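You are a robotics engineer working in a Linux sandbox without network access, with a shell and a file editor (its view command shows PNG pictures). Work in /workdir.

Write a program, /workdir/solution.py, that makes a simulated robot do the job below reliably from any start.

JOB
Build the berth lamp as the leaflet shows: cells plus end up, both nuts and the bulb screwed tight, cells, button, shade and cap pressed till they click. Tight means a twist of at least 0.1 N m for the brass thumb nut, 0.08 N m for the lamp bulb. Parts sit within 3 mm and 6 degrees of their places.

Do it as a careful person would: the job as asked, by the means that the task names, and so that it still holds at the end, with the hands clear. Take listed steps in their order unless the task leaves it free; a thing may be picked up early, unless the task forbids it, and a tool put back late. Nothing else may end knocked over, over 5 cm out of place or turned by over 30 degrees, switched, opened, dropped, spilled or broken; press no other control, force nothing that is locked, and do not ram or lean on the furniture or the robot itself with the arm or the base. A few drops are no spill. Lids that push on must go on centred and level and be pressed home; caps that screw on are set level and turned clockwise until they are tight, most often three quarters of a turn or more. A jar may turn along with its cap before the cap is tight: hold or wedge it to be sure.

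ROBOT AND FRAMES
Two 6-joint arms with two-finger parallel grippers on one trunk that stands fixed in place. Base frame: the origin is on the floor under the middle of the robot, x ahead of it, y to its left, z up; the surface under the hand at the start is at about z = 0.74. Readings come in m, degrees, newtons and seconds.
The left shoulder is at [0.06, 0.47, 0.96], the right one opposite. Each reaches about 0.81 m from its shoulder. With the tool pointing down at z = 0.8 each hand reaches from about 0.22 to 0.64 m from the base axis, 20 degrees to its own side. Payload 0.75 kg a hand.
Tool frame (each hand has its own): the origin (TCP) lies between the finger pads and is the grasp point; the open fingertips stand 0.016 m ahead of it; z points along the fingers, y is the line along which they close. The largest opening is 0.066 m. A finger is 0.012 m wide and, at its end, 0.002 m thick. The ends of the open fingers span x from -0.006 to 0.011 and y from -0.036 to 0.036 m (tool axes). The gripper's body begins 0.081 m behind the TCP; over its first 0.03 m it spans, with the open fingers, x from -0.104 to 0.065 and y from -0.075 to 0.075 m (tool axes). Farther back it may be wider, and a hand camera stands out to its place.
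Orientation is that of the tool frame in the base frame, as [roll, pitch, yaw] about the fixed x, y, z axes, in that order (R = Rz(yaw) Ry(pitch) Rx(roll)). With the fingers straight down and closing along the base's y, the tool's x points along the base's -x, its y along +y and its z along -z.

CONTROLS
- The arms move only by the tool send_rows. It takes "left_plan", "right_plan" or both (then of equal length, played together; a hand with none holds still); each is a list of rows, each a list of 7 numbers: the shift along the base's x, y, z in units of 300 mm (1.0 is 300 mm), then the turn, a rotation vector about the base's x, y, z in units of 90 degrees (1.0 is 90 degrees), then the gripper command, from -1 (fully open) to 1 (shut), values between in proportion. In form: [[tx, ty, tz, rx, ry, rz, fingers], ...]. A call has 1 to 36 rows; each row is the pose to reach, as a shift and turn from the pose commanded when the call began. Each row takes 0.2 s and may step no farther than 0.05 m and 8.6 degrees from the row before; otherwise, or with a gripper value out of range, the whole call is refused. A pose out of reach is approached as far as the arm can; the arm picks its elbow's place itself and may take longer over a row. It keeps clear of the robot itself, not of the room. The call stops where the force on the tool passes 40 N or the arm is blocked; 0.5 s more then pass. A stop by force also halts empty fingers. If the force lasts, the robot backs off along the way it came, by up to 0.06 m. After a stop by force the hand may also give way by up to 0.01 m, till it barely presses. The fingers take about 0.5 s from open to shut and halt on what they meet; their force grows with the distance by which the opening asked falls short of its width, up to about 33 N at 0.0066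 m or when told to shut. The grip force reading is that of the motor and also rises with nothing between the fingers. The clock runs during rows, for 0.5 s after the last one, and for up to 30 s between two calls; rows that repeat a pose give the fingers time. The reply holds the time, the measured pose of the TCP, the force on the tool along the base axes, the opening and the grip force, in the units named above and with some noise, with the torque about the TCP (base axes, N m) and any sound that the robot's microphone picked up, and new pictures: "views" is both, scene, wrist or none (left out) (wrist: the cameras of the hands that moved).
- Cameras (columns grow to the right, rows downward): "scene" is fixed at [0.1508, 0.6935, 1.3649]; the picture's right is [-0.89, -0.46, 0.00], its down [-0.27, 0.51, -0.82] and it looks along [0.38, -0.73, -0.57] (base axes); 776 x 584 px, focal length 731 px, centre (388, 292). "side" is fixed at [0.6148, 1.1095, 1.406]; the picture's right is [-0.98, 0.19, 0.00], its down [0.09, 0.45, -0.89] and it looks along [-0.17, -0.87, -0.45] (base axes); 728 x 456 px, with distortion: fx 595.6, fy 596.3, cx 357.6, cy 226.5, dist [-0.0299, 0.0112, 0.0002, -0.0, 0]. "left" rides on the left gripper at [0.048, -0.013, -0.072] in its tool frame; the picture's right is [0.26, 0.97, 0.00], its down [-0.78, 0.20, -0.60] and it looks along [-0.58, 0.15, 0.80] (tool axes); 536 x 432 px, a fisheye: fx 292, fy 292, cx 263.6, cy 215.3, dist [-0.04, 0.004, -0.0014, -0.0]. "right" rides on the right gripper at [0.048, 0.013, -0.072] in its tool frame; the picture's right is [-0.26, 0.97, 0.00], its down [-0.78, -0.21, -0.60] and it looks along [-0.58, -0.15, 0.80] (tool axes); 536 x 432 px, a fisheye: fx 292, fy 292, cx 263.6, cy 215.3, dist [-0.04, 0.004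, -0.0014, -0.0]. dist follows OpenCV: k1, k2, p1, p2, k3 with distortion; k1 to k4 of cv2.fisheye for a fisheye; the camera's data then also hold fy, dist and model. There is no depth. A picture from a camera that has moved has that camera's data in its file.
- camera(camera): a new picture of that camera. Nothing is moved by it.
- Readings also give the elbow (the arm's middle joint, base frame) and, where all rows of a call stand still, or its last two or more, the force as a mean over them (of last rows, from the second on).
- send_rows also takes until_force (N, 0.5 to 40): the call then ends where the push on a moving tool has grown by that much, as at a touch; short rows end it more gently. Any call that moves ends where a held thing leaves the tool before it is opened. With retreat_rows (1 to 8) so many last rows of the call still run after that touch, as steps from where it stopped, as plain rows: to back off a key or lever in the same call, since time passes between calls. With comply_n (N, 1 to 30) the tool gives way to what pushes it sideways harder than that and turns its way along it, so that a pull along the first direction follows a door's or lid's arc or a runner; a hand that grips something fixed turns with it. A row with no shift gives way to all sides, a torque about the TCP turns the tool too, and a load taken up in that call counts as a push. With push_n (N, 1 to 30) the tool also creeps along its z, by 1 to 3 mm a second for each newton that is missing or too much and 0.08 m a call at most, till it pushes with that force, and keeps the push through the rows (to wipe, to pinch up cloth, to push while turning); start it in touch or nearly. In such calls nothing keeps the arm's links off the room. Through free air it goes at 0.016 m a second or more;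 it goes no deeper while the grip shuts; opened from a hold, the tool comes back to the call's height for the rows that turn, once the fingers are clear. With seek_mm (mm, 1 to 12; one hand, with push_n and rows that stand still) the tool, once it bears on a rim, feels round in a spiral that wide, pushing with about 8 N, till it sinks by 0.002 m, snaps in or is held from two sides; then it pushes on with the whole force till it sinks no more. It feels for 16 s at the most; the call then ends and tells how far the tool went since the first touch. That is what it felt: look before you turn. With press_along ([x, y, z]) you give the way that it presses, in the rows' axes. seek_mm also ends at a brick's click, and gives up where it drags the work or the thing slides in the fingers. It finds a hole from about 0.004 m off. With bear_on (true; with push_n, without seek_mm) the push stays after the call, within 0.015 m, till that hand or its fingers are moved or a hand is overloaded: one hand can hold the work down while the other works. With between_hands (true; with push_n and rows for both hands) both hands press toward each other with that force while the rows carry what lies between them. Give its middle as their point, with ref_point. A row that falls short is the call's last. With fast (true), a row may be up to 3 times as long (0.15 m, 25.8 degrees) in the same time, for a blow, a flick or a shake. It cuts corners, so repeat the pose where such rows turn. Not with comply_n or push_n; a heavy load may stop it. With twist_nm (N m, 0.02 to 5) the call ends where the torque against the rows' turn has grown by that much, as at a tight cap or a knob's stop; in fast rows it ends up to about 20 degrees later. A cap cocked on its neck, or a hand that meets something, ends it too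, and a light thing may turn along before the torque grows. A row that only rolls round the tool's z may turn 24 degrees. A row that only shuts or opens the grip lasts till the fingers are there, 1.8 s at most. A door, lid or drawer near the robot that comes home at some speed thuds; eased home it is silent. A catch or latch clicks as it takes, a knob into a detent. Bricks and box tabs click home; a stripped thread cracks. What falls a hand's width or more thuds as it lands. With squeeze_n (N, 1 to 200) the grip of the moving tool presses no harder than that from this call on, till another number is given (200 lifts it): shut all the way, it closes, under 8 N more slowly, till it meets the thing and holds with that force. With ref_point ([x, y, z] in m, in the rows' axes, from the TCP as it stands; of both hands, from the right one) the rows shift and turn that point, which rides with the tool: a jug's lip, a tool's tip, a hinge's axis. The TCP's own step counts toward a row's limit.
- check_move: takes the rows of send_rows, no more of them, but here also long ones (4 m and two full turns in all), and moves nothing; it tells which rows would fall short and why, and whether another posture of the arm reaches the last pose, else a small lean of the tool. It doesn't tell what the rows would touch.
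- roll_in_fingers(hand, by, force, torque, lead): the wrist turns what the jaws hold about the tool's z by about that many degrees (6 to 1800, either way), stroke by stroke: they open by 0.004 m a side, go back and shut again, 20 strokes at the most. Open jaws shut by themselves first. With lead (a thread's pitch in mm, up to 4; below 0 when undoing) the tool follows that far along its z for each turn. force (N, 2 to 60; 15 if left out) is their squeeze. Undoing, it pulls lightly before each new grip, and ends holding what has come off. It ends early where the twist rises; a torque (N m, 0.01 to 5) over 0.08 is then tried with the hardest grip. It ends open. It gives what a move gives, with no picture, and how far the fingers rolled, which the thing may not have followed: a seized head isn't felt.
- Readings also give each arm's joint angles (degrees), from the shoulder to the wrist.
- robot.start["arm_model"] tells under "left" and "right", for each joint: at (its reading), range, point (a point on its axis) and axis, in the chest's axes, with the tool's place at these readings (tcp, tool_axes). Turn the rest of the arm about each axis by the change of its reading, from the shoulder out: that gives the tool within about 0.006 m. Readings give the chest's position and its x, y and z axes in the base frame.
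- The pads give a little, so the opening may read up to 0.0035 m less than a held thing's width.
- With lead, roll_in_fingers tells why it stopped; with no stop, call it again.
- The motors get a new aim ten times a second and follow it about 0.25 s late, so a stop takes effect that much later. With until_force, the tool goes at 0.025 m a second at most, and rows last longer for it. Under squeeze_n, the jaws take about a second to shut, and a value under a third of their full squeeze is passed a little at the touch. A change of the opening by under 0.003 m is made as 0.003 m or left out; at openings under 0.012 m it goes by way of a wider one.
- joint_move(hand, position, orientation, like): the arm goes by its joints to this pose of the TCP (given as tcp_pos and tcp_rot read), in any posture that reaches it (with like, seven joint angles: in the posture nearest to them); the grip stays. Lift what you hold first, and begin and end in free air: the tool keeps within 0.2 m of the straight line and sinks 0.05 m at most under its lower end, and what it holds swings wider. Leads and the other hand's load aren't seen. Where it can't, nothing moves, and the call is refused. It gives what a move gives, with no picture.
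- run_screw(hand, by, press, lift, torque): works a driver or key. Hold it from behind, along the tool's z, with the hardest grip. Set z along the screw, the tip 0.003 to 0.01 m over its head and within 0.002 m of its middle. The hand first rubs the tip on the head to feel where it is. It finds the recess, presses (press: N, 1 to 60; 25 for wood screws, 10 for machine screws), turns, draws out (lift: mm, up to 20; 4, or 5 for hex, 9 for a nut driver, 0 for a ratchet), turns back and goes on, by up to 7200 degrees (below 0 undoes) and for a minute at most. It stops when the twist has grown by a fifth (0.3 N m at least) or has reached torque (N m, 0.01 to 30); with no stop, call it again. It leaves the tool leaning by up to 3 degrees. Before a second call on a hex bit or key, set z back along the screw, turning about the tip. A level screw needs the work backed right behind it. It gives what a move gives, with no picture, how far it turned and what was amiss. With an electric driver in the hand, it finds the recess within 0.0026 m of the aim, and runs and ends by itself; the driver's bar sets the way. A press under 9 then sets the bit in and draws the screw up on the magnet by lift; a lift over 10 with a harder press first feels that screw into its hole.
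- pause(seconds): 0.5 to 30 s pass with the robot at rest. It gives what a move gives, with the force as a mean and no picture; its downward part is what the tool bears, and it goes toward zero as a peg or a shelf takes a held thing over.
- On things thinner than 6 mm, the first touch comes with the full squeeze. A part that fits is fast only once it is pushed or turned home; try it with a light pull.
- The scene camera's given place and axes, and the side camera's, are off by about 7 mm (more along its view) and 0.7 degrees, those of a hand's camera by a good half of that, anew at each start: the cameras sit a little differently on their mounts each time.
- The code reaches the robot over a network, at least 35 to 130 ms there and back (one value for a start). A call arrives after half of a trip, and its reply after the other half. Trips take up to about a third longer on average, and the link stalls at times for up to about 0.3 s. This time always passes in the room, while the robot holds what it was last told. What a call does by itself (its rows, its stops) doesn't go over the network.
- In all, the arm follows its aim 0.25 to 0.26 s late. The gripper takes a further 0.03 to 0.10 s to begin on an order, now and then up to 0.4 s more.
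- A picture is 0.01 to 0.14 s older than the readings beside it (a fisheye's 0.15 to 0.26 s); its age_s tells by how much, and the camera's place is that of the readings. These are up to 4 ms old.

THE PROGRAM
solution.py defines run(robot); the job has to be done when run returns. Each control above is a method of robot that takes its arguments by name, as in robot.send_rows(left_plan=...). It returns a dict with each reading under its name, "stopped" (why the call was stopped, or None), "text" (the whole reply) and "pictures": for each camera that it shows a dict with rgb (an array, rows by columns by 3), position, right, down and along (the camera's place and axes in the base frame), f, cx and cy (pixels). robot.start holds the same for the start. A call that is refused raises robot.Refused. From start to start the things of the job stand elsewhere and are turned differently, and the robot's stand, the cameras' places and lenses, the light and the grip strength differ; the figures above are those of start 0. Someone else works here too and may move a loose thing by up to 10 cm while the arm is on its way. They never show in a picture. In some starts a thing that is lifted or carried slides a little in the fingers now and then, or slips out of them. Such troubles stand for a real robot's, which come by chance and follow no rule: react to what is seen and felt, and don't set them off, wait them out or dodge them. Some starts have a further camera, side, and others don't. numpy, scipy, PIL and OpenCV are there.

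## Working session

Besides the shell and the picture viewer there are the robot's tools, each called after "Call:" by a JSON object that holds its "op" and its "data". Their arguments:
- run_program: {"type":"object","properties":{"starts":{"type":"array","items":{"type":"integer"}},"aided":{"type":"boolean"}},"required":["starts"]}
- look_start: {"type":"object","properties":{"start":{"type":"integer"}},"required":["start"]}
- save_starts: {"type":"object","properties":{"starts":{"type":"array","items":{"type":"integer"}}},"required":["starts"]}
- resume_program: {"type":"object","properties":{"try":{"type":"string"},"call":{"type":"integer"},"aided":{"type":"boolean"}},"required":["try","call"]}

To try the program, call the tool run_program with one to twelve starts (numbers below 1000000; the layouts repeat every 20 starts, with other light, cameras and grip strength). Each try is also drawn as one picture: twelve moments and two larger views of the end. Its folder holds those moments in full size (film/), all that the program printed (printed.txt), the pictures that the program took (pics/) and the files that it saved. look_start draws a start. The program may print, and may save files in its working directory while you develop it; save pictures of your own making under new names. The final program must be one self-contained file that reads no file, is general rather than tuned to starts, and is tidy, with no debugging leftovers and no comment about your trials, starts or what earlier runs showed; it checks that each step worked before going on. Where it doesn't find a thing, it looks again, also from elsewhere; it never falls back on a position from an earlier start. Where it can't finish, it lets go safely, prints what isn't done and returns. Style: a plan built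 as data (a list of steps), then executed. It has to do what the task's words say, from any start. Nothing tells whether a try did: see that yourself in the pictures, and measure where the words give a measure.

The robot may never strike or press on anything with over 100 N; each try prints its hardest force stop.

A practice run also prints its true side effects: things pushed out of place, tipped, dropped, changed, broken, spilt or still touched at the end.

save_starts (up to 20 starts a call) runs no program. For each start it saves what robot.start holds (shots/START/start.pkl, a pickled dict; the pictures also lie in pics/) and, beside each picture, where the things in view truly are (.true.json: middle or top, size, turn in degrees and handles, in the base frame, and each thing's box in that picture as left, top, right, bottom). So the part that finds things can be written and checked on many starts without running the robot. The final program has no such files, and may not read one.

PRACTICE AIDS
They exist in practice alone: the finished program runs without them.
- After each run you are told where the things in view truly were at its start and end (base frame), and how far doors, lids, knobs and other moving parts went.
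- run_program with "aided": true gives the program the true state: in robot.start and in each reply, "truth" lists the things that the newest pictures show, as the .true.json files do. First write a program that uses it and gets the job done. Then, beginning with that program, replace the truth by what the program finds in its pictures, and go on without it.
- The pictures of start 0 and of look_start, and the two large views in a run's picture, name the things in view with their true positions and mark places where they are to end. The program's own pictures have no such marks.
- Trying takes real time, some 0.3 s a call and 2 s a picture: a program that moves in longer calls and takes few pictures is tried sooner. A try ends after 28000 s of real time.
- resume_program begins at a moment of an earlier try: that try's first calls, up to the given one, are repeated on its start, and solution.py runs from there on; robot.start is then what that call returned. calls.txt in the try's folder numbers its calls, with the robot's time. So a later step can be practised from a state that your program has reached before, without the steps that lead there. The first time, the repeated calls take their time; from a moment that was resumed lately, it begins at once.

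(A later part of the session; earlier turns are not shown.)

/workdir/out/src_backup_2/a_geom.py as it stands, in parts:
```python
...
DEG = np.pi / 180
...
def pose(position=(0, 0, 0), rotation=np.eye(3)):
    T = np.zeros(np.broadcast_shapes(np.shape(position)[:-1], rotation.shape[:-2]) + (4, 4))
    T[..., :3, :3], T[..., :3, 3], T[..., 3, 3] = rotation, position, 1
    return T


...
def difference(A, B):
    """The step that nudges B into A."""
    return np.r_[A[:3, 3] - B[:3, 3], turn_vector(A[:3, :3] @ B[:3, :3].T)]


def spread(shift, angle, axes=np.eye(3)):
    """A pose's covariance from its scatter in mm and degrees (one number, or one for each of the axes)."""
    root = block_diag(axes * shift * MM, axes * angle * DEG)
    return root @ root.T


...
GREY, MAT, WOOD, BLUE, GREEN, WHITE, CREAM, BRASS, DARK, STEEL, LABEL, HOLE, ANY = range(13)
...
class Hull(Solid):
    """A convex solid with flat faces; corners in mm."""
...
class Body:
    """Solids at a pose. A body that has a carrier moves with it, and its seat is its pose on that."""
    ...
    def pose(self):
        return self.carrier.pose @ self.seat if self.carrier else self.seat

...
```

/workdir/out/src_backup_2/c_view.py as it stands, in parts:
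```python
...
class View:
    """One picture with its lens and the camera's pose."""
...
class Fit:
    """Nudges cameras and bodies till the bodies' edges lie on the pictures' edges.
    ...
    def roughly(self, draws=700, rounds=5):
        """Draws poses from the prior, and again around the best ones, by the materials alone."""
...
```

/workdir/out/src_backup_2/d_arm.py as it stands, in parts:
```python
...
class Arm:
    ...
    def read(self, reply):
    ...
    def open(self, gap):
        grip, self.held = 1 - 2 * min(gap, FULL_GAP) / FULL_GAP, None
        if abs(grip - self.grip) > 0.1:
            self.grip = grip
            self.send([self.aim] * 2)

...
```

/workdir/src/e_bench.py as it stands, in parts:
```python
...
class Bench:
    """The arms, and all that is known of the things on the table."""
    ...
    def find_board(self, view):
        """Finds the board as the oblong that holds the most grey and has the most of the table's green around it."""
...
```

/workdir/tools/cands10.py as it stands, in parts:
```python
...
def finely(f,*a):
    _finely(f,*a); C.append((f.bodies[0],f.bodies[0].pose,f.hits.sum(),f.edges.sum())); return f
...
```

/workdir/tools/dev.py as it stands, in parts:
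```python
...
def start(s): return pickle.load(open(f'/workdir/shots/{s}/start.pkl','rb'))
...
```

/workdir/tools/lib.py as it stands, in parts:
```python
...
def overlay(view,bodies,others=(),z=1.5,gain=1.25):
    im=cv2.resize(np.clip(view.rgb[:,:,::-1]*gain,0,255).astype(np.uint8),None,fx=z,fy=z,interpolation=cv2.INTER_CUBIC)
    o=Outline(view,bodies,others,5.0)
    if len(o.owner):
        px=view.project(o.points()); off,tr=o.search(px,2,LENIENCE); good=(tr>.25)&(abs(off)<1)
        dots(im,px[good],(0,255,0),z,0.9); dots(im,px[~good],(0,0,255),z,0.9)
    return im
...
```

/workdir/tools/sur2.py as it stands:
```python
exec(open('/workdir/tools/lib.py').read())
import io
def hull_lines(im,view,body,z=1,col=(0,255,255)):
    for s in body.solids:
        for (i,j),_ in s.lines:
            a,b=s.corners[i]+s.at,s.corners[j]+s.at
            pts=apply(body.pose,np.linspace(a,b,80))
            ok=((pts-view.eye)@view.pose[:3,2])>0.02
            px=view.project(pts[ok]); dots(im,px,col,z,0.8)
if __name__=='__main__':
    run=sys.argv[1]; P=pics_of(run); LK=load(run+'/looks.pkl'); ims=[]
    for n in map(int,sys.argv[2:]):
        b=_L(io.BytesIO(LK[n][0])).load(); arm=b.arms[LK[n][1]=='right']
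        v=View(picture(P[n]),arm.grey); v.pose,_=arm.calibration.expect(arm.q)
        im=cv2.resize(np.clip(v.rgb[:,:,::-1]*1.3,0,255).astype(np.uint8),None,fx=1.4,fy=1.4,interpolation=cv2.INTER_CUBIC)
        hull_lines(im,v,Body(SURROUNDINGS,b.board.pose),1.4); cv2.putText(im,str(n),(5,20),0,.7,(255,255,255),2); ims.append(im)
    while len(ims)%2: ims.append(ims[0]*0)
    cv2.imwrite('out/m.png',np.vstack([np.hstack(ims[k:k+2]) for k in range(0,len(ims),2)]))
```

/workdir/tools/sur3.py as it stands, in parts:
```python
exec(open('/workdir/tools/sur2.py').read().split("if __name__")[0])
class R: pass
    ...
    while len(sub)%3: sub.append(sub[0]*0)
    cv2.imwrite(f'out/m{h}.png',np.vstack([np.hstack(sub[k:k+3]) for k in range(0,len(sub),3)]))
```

View /workdir/out/m0.png

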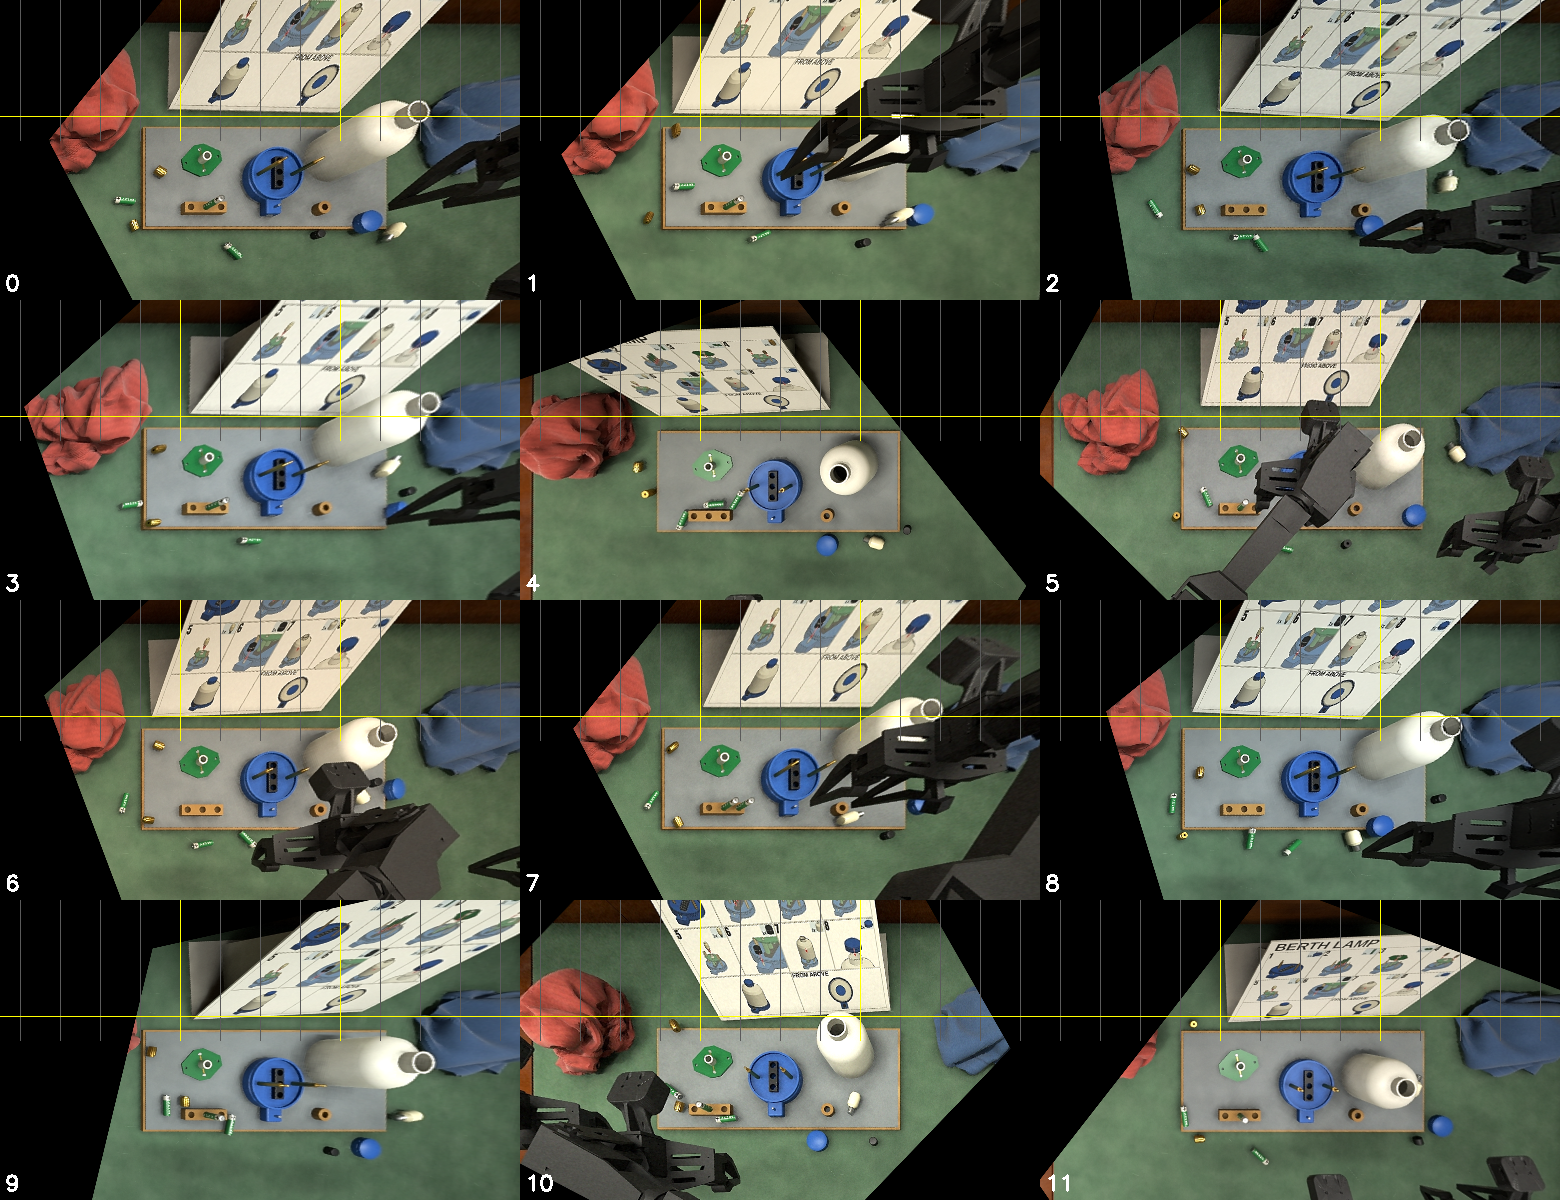

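View /workdir/out/m1.png

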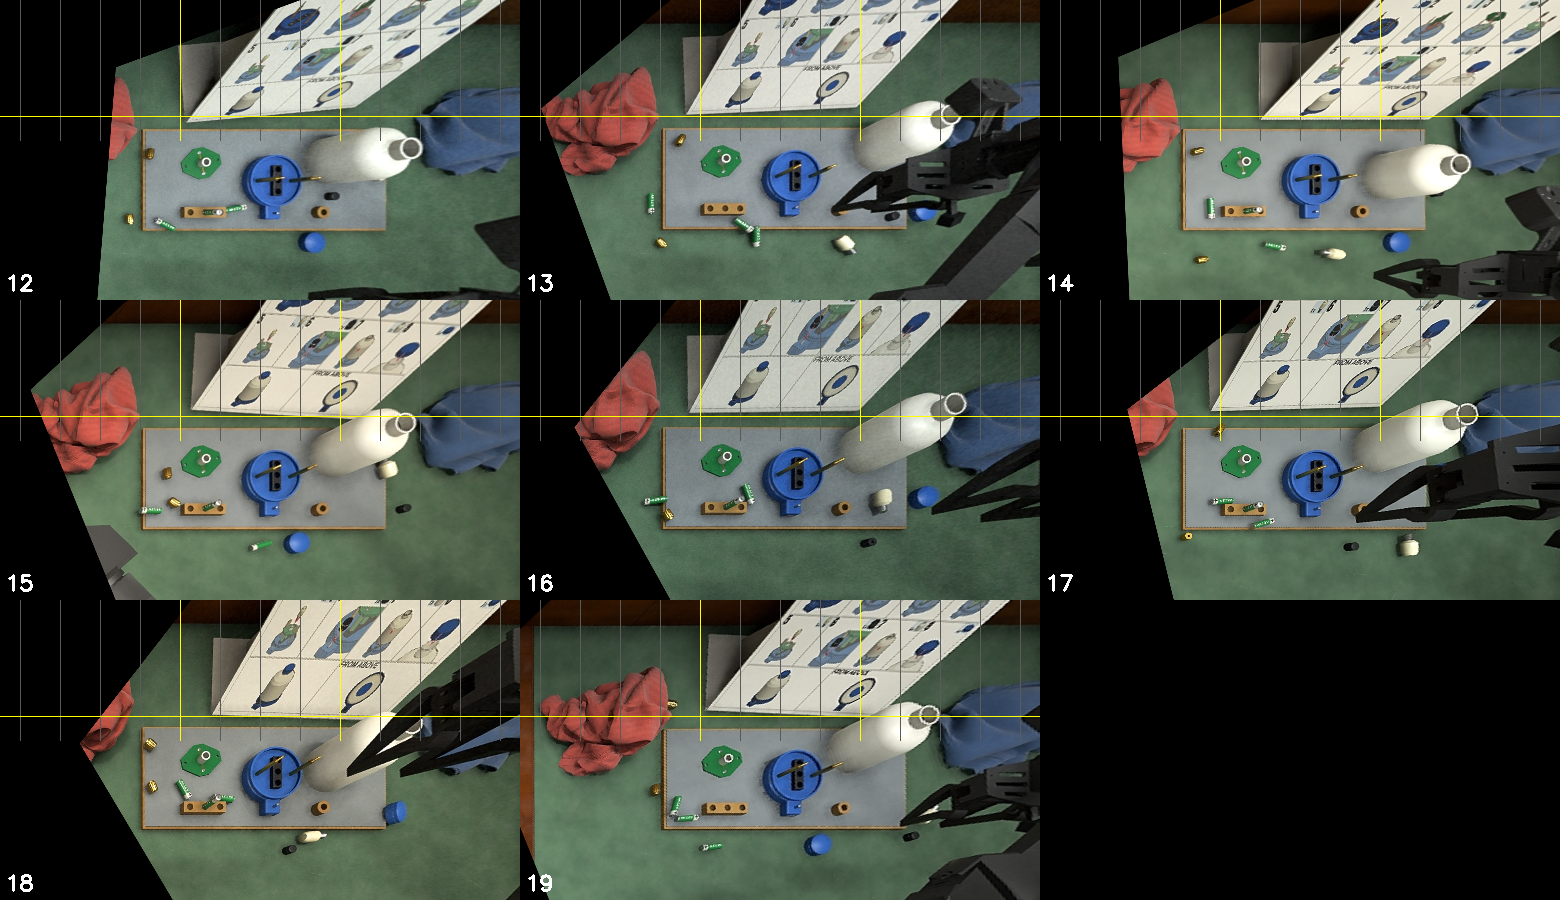

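```bash
cd /workdir; cat src/c_view.py; sed -n 120,180p src/z_dev.py
```

```text
# ---------------------------------------------------------------- pictures

def colour_features(rgb):
    """Red and blue against green, and brightness against the board's grey, all as logarithms."""
    logs = np.log(np.maximum(rgb, 0) + 0.06)
    return np.stack([logs[..., 0] - logs[..., 1], logs[..., 2] - logs[..., 1], logs.max(-1)], -1)


def palette_table():
    """How well each of 64 by 64 by 64 white-balanced colours suits each material, and then its absence (0 to 1)."""
    levels = (np.arange(64, dtype=np.float32) / 44) ** 2
    features = colour_features(np.stack(np.meshgrid(levels, levels, levels, indexing='ij'), -1).reshape(-1, 3))
    odds = np.zeros((ANY + 1, len(features)), np.float32)
    for colour, middle, scatter in PALETTE:
        away = (((features - np.float32(middle)) / np.float32(scatter)) ** 2).sum(1)
        np.maximum(odds[colour], 1 / (1 + (away / 7) ** 3), out=odds[colour])
    odds[ANY] = 1
    return np.vstack([odds, 1 - odds])


ODDS, ALL_BUT = palette_table(), ANY + 1


class View:
    """One picture with its lens and the camera's pose."""

    def __init__(self, picture, grey=None):
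        self.rgb = np.asarray(picture['rgb'], np.float32)
        self.size = np.array(self.rgb.shape[1::-1])
        self.focal = np.array([picture['f'], picture.get('fy', picture['f'])])
        self.middle = np.array([picture['cx'], picture['cy']])
        self.fisheye = picture.get('model') == 'fisheye'
        self.bend = np.asarray(picture.get('dist', [0, 0]), float)[:4 if self.fisheye else 2]
        axes = np.array([picture['right'], picture['down'], picture['along']]).T
        self.pose = pose(picture['position'], Rotation.from_matrix(axes).as_matrix())
        self.riders = []
        self.balance(np.array([1, 1.03, 1]) * (135 if self.fisheye else 112) if grey is None else grey)

    def balance(self, grey):
        self.grey = np.asarray(grey, np.float32)
        self.image = cv2.GaussianBlur(self.rgb, (0, 0), 0.6) / self.grey
        levels = np.minimum(np.sqrt(self.image) * 44 + 0.5, 63).astype(np.int32)
        self.codes = levels[..., 0] << 12 | levels[..., 1] << 6 | levels[..., 2]

    def grid(self, pitch):
        pixels = np.mgrid[pitch // 2:self.size[0]:pitch, pitch // 2:self.size[1]:pitch].reshape(2, -1).T
        return pixels[self.shows(pixels)]

    def rebalance(self, bodies):
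        """Sets the white balance by where the board's top and the table should show."""
        pixels = self.grid(14)
        colours = self.cast(bodies, pixels)[1]
        greys = self.rgb[pixels[:, 1], pixels[:, 0]] / np.where((colours == MAT)[:, None], MAT_TO_GREY, 1) + 1
        away = np.abs(colour_features(greys / self.grey) * [1, 1, 0.25]).max(1)
        usable = np.isin(colours, (GREY, MAT)) & (away < 0.15)
        if usable.sum() > 20:
            greys = greys[usable]
            self.balance(np.median(greys / greys[:, 1:2], 0) * np.median(greys[:, 1]))

    @property
    def eye(self):
        return self.pose[:3, 3]

    def stretch(self, r):
        return 1 + sum(k * r ** (2 * i + 2) for i, k in enumerate(self.bend))

    def project(self, points):
        local = apply(inverse(self.pose), points)
        off = np.hypot(local[..., 0], local[..., 1]) + 1e-12
        angle = np.minimum(np.arctan2(off, local[..., 2]), 1.4 if self.fisheye else 1.0)
        r = angle if self.fisheye else np.tan(angle)
        return local[..., :2] * (r * self.stretch(r) / off)[..., None] * self.focal + self.middle

    def rays(self, pixels):
        flat = (np.asarray(pixels, float) - self.middle) / self.focal
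        r = seen = np.linalg.norm(flat, axis=-1, keepdims=True) + 1e-12
        for _ in range(6):
            r = seen / self.stretch(r)
        angle = r if self.fisheye else np.arctan(r)
        return np.concatenate([flat / seen * np.sin(angle), np.cos(angle)], -1) @ self.pose[:3, :3].T

    def on_level(self, pixels, z):
        """Where the rays of these pixels pass the height z."""
        rays = self.rays(pixels)
        return self.eye + rays * ((z - self.eye[2]) / np.minimum(rays[..., 2:], -1e-3))

    def shows(self, pixels, margin=3):
        inside = ((pixels >= margin) & (pixels <= self.size - 1 - margin)).all(-1)
        if self.fisheye:
            inside &= np.linalg.norm(pixels - self.middle, axis=-1) < 1.05 * self.focal[0] - margin
        return inside

    def suits(self, pixels, colours):
        """How well the picture suits these materials at these pixels."""
        x, y = (np.clip(np.rint(pixels[..., k]), 0, self.size[k] - 1).astype(int) for k in (0, 1))
        return ODDS[colours, self.codes[y, x]]

    def cast(self, bodies, pixels):
        riders = [Body(rider.solids, self.pose @ rider.pose) for rider in self.riders]
        return cast(list(bodies) + riders, self.eye, self.rays(pixels))


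class Outline:
    """The edges of some bodies that a view should show, and the materials on their two sides."""

    SIDE = 1.3

    def __init__(self, view, bodies, others=(), spacing=6.0):
        self.view, self.bodies = view, bodies
        found = []
        for number, body in enumerate(bodies):
            eye = apply(inverse(body.pose), view.eye)
            nearest = max(min(norm(s.centre - eye) for s in body.solids), 0.05)
            p, t, keep, solid = solid_edges(body.solids, eye, max(spacing * nearest / view.focal[0], 1.2 * MM))
            found.append((apply(body.pose, p[keep]), t[keep] @ body.pose[:3, :3].T, np.full(keep.sum(), number),
                          solid[keep]))
        points, tangents, owner, solid = (np.concatenate(column) for column in zip(*found))
        pixels = view.project(points)
        along = view.project(points + 1e-4 * tangents) - pixels
        keep = view.shows(pixels, 4)
        points, pixels, owner, solid = points[keep], pixels[keep], owner[keep], solid[keep]
        normals = unit(along[keep]) @ np.array([[0, 1], [-1, 0]])
        distance = np.linalg.norm(points - view.eye, axis=1)
        sides = np.concatenate([pixels - self.SIDE * normals, pixels + self.SIDE * normals])
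        depth, colour, upward, met, which = (a.reshape(2, -1) for a in view.cast([*bodies, *others], sides))
        behind = depth > distance - 1.5 * MM - 4 * distance / view.focal[0]
        own = (which == solid) & (met == owner)
        seen = own.any(0) & (own | behind).all(0) & behind.any(0) & ~((colour == ANY) & (met >= 0)).any(0)
        colour = np.where(met < 0, ALL_BUT + colour[::-1], colour)
        rise = np.where(colour[0] == colour[1], np.round(upward[1] - upward[0]), 0)
        keep = seen & ((colour[0] != colour[1]) | (rise != 0))
        self.owner, self.normals = owner[keep], normals[keep]
        self.colours, self.rise = colour[:, keep], np.sign(rise[keep])
        self.local = points[keep]
        for number, body in enumerate(bodies):
            self.local[self.owner == number] = apply(inverse(body.pose), self.local[self.owner == number])

    def keep(self, index):
        self.owner, self.normals, self.rise = self.owner[index], self.normals[index], self.rise[index]
        self.local, self.colours = self.local[index], self.colours[:, index]

    def points(self):
        poses = np.array([body.pose for body in self.bodies])[self.owner]
        return np.einsum('nij,nj->ni', poses[:, :3, :3], self.local) + poses[:, :3, 3]

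    def linearise(self, movers):
        """The edge pixels, and how they move (x, y by 6 numbers a mover) as the movers are nudged."""
        points = self.points()
        pixels = self.view.project(points)
        slope = np.stack([self.view.project(points + 1e-5 * axis) - pixels for axis in np.eye(3)], -1) / 1e-5
        rates = np.zeros((len(points), 2, 6 * len(movers)))
        for k, mover in enumerate(movers):
            share = -np.ones(len(points)) if mover is self.view else np.array(
                [body.moves_with(mover) for body in self.bodies], float)[self.owner]
            lever = (points - mover.pose[:3, 3])[:, None]
            rates[:, :, 6 * k:6 * k + 6] = share[:, None, None] * np.concatenate([slope, np.cross(lever, slope)], -1)
        return pixels, rates

    def agreement(self, pixels, side):
        """How well the materials beside these pixels suit the edges."""
        before = self.view.suits(pixels - side * self.normals, self.colours[0])
        return before * self.view.suits(pixels + side * self.normals, self.colours[1])

    def search(self, pixels, reach, lenience=0.0):
        """Looks across each edge for the step between its materials: its offset and a trust in it.

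        A step between other colours gets the share lenience of the trust.
        """
        steps = np.arange(-reach - 2, reach + 2.01, 0.5)
        line = (pixels + steps[:, None, None] * self.normals).astype(np.float32)
        rgb = cv2.remap(self.view.image, line[..., 0], line[..., 1], cv2.INTER_LINEAR, borderMode=cv2.BORDER_REPLICATE)
        change = rgb[5:-3] - rgb[3:-5]
        slope = np.linalg.norm(change, axis=-1)
        contrast = slope / (0.15 + rgb[4:-4].max(-1))
        suits = self.view.suits(line[:-8], self.colours[0]) * self.view.suits(line[8:], self.colours[1])
        suits = np.maximum(suits, lenience) * (change.sum(-1) * self.rise >= 0)
        peak = (slope >= np.roll(slope, 1, 0)) & (slope >= np.roll(slope, -1, 0))
        peak[[0, -1]] = False
        trust = peak * suits * contrast ** 2 / (contrast ** 2 + 0.06 ** 2)
        best = (trust * np.sqrt(contrast) / (1 + (steps[4:-4, None] / reach) ** 2)).argmax(0)
        best, column = np.clip(best, 1, len(slope) - 2), np.arange(len(pixels))
        a, b, c = (slope[best + k, column] for k in (-1, 0, 1))
        fine = np.clip(0.5 * (a - c) / np.minimum(a - 2 * b + c, -1e-6), -0.5, 0.5)
        return steps[4:-4][best] + 0.5 * fine, trust[best, column]


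class Fit:
    """Nudges cameras and bodies till the bodies' edges lie on the pictures' edges.

    free maps each view or body that may move to the covariance of its pose.
    """

    EDGE_NOISE = 1.2

    def __init__(self, views, bodies, free, others=(), spacing=6.0):
        self.views, self.bodies, self.others, self.spacing = views, bodies, others, spacing
        self.movers = list(free)
        self.first = [mover.pose.copy() for mover in self.movers]
        self.prior = np.zeros((6 * len(free),) * 2)
        for k, covariance in enumerate(free.values()):
            self.prior[6 * k:6 * k + 6, 6 * k:6 * k + 6] = covariance + 1e-12 * np.eye(6)
        self.evidence = np.zeros_like(self.prior)
        self.hits, self.edges = np.zeros(len(bodies)), np.zeros(len(bodies))

    def outlines(self):
        outlines = [Outline(view, self.bodies, self.others, self.spacing) for view in self.views]
        return [outline for outline in outlines if len(outline.owner)]

    def offset(self):
        return np.concatenate([difference(m.pose, T) for m, T in zip(self.movers, self.first)])

    def nudge(self, step):
        for k, mover in enumerate(self.movers):
            mover.pose = nudged(mover.pose, step[6 * k:6 * k + 6])

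    def move_to(self, poses):
        for mover, T in zip(self.movers, poses):
            mover.pose = T

    def undo(self):
        self.move_to(self.first)

    def roughly(self, draws=700, rounds=5):
        """Draws poses from the prior, and again around the best ones, by the materials alone."""
        random = np.random.default_rng(1)
        samples = []
        for outline in self.outlines():
            outline.keep(random.permutation(np.flatnonzero(outline.rise == 0))[:250])
            samples.append((outline, *outline.linearise(self.movers)))
        if not sum(len(pixels) for _, pixels, _ in samples):
            return self
        root = np.linalg.cholesky(self.prior)
        elite = np.zeros((1, len(root)))
        for k in range(rounds):
            width = 1.2 * 0.5 ** k
            trials = elite[random.integers(len(elite), size=draws)] + width * random.normal(size=(draws, len(root)))
            trials = np.vstack([elite, trials])
            score = -0.3 * (trials ** 2).sum(1)
            for outline, pixels, rates in samples:
                moved = pixels + np.einsum('nij,mj->mni', rates @ root, trials, optimize=True)
                score += sum(outline.agreement(moved, side).sum(1) for side in (2, 2 + 8 * width / 1.2))
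            elite = trials[np.argsort(-score)[:12]]
        self.nudge(root @ elite[0])
        return self

    def finely(self, reaches=(8, 5, 3, 2), lenience=0.0):
        for k, reach in enumerate(reaches):
            if k % 2 == 0 or k == len(reaches) - 1:
                outlines = self.outlines()
            found = []
            for outline in outlines:
                pixels, rates = outline.linearise(self.movers)
                found.append((np.einsum('ni,nij->nj', outline.normals, rates),
                              *outline.search(pixels, reach, lenience), outline.owner))
            if not found:
                return self
            rows, offsets, trust, owner = map(np.concatenate, zip(*found))
            step, information = np.zeros(len(self.prior)), np.linalg.inv(self.prior)
            for scale in np.geomspace(reach, max(0.22 * reach, 0.5), 6):
                weight = trust / (1 + ((offsets - rows @ step) / scale) ** 2) ** 2
                self.evidence = (rows.T * weight) @ rows / self.EDGE_NOISE ** 2
                pull = (rows.T * weight) @ offsets / self.EDGE_NOISE ** 2 - information @ self.offset()
                step = np.linalg.solve(self.evidence + information, pull)
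            self.nudge(step)
        good = (trust > 0.25) & (np.abs(offsets - rows @ step) < 1.0)
        self.hits = np.bincount(owner, good, len(self.bodies))
        self.edges = np.bincount(owner, minlength=len(self.bodies))
        return self

    @property
    def share(self):
        """The share of the edges that the pictures confirm."""
        return self.hits.sum() / max(self.edges.sum(), 10)

    def covariance(self, mover):
        k = 6 * self.movers.index(mover)
        return np.linalg.inv(self.evidence + np.linalg.inv(self.prior))[k:k + 6, k:k + 6]
    f = getattr(cls, name)
    def g(s, *a, **k):
        b = before(s, *a, **k) if before else None
        r = f(s, *a, **k)
        if after: after(s, r, b, *a, **k)
        return r
    setattr(cls, name, g)
def wrap_steps(cls, name, each):
    f = getattr(cls, name)
    def g(s, *a, **k):
        for r in f(s, *a, **k):
            each(s, r, *a, **k); yield r
    setattr(cls, name, g)
short = lambda step: step.kind.name[-3:]
wrap_method(Handler, 'best_move', lambda s, r, b, part, *a: note('plan', part.kind.name, part.middle / MM, 'tilt %.0f' % (part.tilt / DEG), r[3].side, 'cost %.1f lean %.0f' % (r[0], lean_of(r[2]) / DEG)))
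wrap_method(Handler, 'stage', before=lambda s, part: note('stage', part.kind.name))
wrap_method(Handler, 'set_down', before=lambda s, arm: note('set down', arm.held.kind.name))
wrap_method(Handler, 'survey', lambda s, r, b, p: note('survey', p / MM, 'missing', [k.name for k in s.missing()]))
wrap_method(Handler, 'inspect', lambda s, r, b, p: note('inspect', p.kind.name, r, p.middle / MM, 'tilt %.0f' % (p.tilt / DEG), 'moved', (p.middle - b) / MM), lambda s, p: p.middle)
wrap_method(Handler, 'lamp_place', lambda s, r, b: note('lamp place', r / MM))
wrap_method(Handler, 'fetch_foot', lambda s, r, b: (say('foot', s.foot.place / MM, true_foot()), checkpoint(s, 'foot')))
wrap_method(Arm, 'land', lambda s, r, b, T, point, *a: note('   landed', (apply(s.tool, point) - apply(T, point)) / MM))
wrap_method(Arm, 'shut_on', lambda s, r, b, w, name, *a: show(s, 'shut on ' + name))
wrap_method(Bench, 'fit_load', lambda s, r, b, v, h, shift, angle: note('   load', shift, 'share %.2f' % r[0].share, r[0].hits, 'moved', difference(r[1], v.arm.in_hand) / U))
wrap_method(Builder, 'watch', lambda s, r, b, arm: note('   watched', apply(inverse(s.foot.pose), arm.held.place) / MM, 'tilt %.1f' % (arm.held.tilt / DEG), truth_of(arm.held.kind.name[-3:])[-3:]))
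wrap_steps(Arm, 'comb', lambda s, r, point, middle, *a: note('      comb', (apply(s.tool, point) - middle) / MM))
wrap_steps(Arm, 'twist', lambda s, r, angle, pace, *a: note('      tq%d %.2f gap %.1f' % (round(pace / DEG), r, s.gap / MM), s.tool[:3, 3] / MM, s.reply.get('heard') or ''))
wrap_method(Builder, 'sink', lambda s, r, b, arm, step, f: note('   sunk', step.name, apply(inverse(s.site(step)), arm.held.place) / MM))
wrap_method(Builder, 'take', lambda s, r, b, step: checkpoint(s, 'taken ' + step.name))
wrap_method(Arm, 'push', lambda s, r, b, force, point: show(s, 'push %.0f' % norm(force)))
wrap_method(Builder, 'measure', lambda s, r, b, arm, step, part, rise: note('   measured', step.name, r, '%.1f share %.2f' % (s.height(step, part) / MM, FITS[-1]['share']), truth_of(short(step))[-3:], true_foot()))
wrap_method(Builder, 'tighten', lambda s, r, b, arm, step, part: say('   twist %.2f' % r))
wrap_method(Builder, 'mount', lambda s, r, b, step: (say(step.name, '%.1f' % (s.height(step, s.placed[step.name]) / MM), *truth_of(short(step))[-1:]), checkpoint(s, 'done ' + step.name)))
_init = Failed.__init__
def failed(s, text): note('FAILED', text); print('[%d]' % REC.n, end=' '); _init(s, text)
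Failed.__init__ = failed

_run = run
def run(robot):
    global REC
    REC = Recorder(robot); t0 = time.process_time()
    try:
        (globals().get('experiment') or _run)(REC)
    except Exception:
        print(traceback.format_exc()[-900:]); note(traceback.format_exc())
    finally:
        pickle.dump(REC.log, open('log.pkl', 'wb')); dump(FITS, 'fits.pkl'); dump(MOVES, 'moves.pkl'); dump(LOOKS, 'looks.pkl'); note('cpu', time.process_time() - t0)


def truth_of(name):
    T = true_things(); f = [t for t in T if t['name'] == 'lamp foot']
    if not f: return []
    R = about(2, (f[0]['yaw'] + 90) * DEG); o = np.array(f[0]['centre']) * 1000 + R @ [15, 0, -37]
    return [(*((np.array(t['centre']) * 1000 - o) @ R).round().astype(int).tolist(), t['tilt'], int(t['yaw'])) for t in T if t['name'].endswith(name) and norm((np.array(t['centre']) * 1000 - o)[:2]) < 90]


def true_foot():
    return [(*(np.array(t['centre'][:2]) * 1000).round().astype(int).tolist(), int(t['yaw']) + 90, t['tilt']) for t in true_things() if t['name'] == 'lamp foot']
```

Call:
{"op": "save_starts", "data": {"starts": [20,21,22,23,24,25,26,27,28,29,30,31,32,33,34,35,36,37,38,39]}}

```text
shots/20: start.pkl, pics/000_scene.true.json, pics/000_right.true.json, pics/000_left.true.json, pics/000_side.true.json
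shots/21: start.pkl, pics/000_scene.true.json, pics/000_right.true.json, pics/000_left.true.json, pics/000_side.true.json
shots/22: start.pkl, pics/000_scene.true.json, pics/000_right.true.json, pics/000_left.true.json, pics/000_side.true.json
shots/23: start.pkl, pics/000_scene.true.json, pics/000_right.true.json, pics/000_left.true.json, pics/000_side.true.json
shots/24: start.pkl, pics/000_scene.true.json, pics/000_right.true.json, pics/000_left.true.json, pics/000_side.true.json
shots/25: start.pkl, pics/000_scene.true.json, pics/000_right.true.json, pics/000_left.true.json, pics/000_side.true.json
shots/26: start.pkl, pics/000_scene.true.json, pics/000_right.true.json, pics/000_left.true.json, pics/000_side.true.json
shots/27: start.pkl, pics/000_scene.true.json, pics/000_right.true.json, pics/000_left.true.json, pics/000_side.true.json
shots/28: start.pkl, pics/000_scene.true.json, pics/000_right.true.json, pics/000_left.true.json, pics/000_side.true.json
shots/29: start.pkl, pics/000_scene.true.json, pics/000_right.true.json, pics/000_left.true.json, pics/000_side.true.json
shots/30: start.pkl, pics/000_scene.true.json, pics/000_right.true.json, pics/000_left.true.json, pics/000_side.true.json
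shots/31: start.pkl, pics/000_scene.true.json, pics/000_right.true.json, pics/000_left.true.json, pics/000_side.true.json
shots/32: start.pkl, pics/000_scene.true.json, pics/000_right.true.json, pics/000_left.true.json, pics/000_side.true.json
shots/33: start.pkl, pics/000_scene.true.json, pics/000_right.true.json, pics/000_left.true.json, pics/000_side.true.json
shots/34: start.pkl, pics/000_scene.true.json, pics/000_right.true.json, pics/000_left.true.json, pics/000_side.true.json
shots/35: start.pkl, pics/000_scene.true.json, pics/000_right.true.json, pics/000_left.true.json, pics/000_side.true.json
shots/36: start.pkl, pics/000_scene.true.json, pics/000_right.true.json, pics/000_left.true.json, pics/000_side.true.json
shots/37: start.pkl, pics/000_scene.true.json, pics/000_right.true.json, pics/000_left.true.json, pics/000_side.true.json
shots/38: start.pkl, pics/000_scene.true.json, pics/000_right.true.json, pics/000_left.true.json, pics/000_side.true.json
shots/39: start.pkl, pics/000_scene.true.json, pics/000_right.true.json, pics/000_left.true.json, pics/000_side.true.json
```

```bash
cd /workdir; export OPENBLAS_NUM_THREADS=1; cat > tools/sur4.py <<'EOF'
exec(open('/workdir/tools/sur2.py').read().split("if __name__")[0])
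class R: pass
ims=[]; L=float(sys.argv[1]); lean=float(sys.argv[2]); free=float(sys.argv[3])
SL=[Hull([(x+t, y, z) for x, z in ((0,0),(L*np.sin(lean*DEG),L*np.cos(lean*DEG))) for y in (-210,210) for t in (0,3)], WHITE)]
for n in range(40):
    r=R(); r.start=start(n); b=Bench(r); v=View(r.start['pictures']['scene']); b.find_board(v)
    lf=Body(SL,b.board.pose@pose([.17,0,-.012]))
    f=Fit([v],[lf],{lf:spread([12,55,.5],[.1,free,3])},[b.table,b.board]).roughly(2000).roughly(700).finely()
    d=difference(lf.pose,b.board.pose)/U
    print(n,'share %.2f'%f.share,f.hits,d)
    im=overlay(v,[lf],[b.table,b.board],1); im=cv2.resize(im,(480,360)); cv2.putText(im,str(n),(5,20),0,.7,(255,255,255),2); ims.append(im)
for h in (0,1):
    sub=ims[20*h:20*h+20]
    cv2.imwrite(f'out/m{h}.png',np.vstack([np.hstack(sub[k:k+4]) for k in range(0,len(sub),4)]))
EOF
python tools/sur4.py 297 30 4
```

```text
0 share 0.54 [130.] [188.63   9.75 -11.7   -0.1    0.46  -3.1 ]
1 share 0.38 [67.] [179.06  50.33 -11.95  -0.01   0.72  -2.42]
2 share 0.54 [109.] [170.79 -14.06 -11.89  -0.04   0.23  -4.69]
3 share 0.60 [124.] [173.97 -44.32 -11.91  -0.05  -0.11  -1.93]
4 share 0.51 [86.] [167.88  87.17 -11.95   0.03   0.99   2.59]
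5 share 0.53 [102.] [186.25  35.28 -11.96   0.     2.81  -0.09]
6 share 0.47 [86.] [168.95  60.94 -11.97  -0.01   0.56   0.82]
7 share 0.52 [120.] [193.69 -27.64 -11.77  -0.07   0.44  -1.51]
8 share 0.40 [82.] [171.91  58.29 -11.94   0.01  -2.2   -2.7 ]
9 share 0.67 [110.] [169.59 -51.39 -11.95  -0.02   0.03   1.89]
10 share 0.60 [126.] [161.61 -64.93 -11.9   -0.01   5.79   3.56]
11 share 0.48 [86.] [154.93 -30.5  -11.94  -0.03   0.68   2.42]
12 share 0.51 [79.] [172.27 -31.94 -11.97  -0.02   0.16   4.16]
13 share 0.38 [83.] [179.62  20.76 -11.95  -0.02   0.02   1.38]
14 share 0.56 [98.] [ 157.9  -117.24  -11.97   -0.02   -0.01   -0.12]
15 share 0.57 [117.] [173.07 -45.98 -11.92  -0.04   0.24  -4.38]
16 share 0.50 [129.] [184.06  11.31 -11.76  -0.09  -0.05  -0.66]
17 share 0.48 [84.] [188.74   5.39 -11.84  -0.05   0.12   0.52]
18 share 0.55 [144.] [170.48 -99.42 -11.74  -0.11   0.38  -3.34]
19 share 0.78 [125.] [170.79 -29.44 -11.98  -0.     0.28  -2.98]
20 share 0.64 [103.] [168.27  26.31 -11.99   0.     0.37  -0.56]
21 share 0.43 [78.] [168.71  55.81 -11.96  -0.02   0.36  -1.66]
22 share 0.45 [80.] [161.12   4.41 -12.     0.     2.12  -3.68]
23 share 0.44 [83.] [166.88 -40.02 -11.92  -0.03  -0.05  -1.64]
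24 share 0.51 [90.] [173.15  77.16 -11.97  -0.     3.05   2.58]
25 share 0.50 [119.] [197.63  32.   -11.75  -0.07  -0.07  -1.5 ]
26 share 0.37 [79.] [175.07  59.72 -11.93  -0.04  -1.54   1.87]
27 share 0.57 [97.] [182.92 -19.58 -11.96   0.01   2.55  -0.23]
28 share 0.51 [94.] [167.55  55.96 -11.91  -0.04  -0.32  -2.82]
29 share 0.61 [129.] [162.59 -42.46 -11.97  -0.01   0.06   2.21]
30 share 0.74 [116.] [159.88 -72.9  -11.98  -0.01  -0.     2.91]
31 share 0.61 [110.] [156.84 -34.76 -11.96  -0.01   0.9    2.54]
32 share 0.48 [98.] [160.67 -15.71 -11.93   0.02   0.76   5.44]
33 share 0.46 [97.] [182.09  20.84 -11.89  -0.06  -0.93   1.91]
34 share 0.63 [106.] [ 153.73 -117.12  -11.97   -0.01   -0.1    -0.06]
35 share 0.63 [109.] [164.02 -37.86 -11.96  -0.     2.36  -3.37]
36 share 0.67 [122.] [168.68  17.16 -11.97  -0.     0.33   0.24]
37 share 0.62 [107.] [179.    13.23 -11.96  -0.     2.23   1.86]
38 share 0.72 [115.] [153.86 -90.55 -11.99   0.01   0.27  -2.32]
39 share 0.51 [125.] [180.07 -37.64 -11.76  -0.1    0.4   -4.1 ]
```

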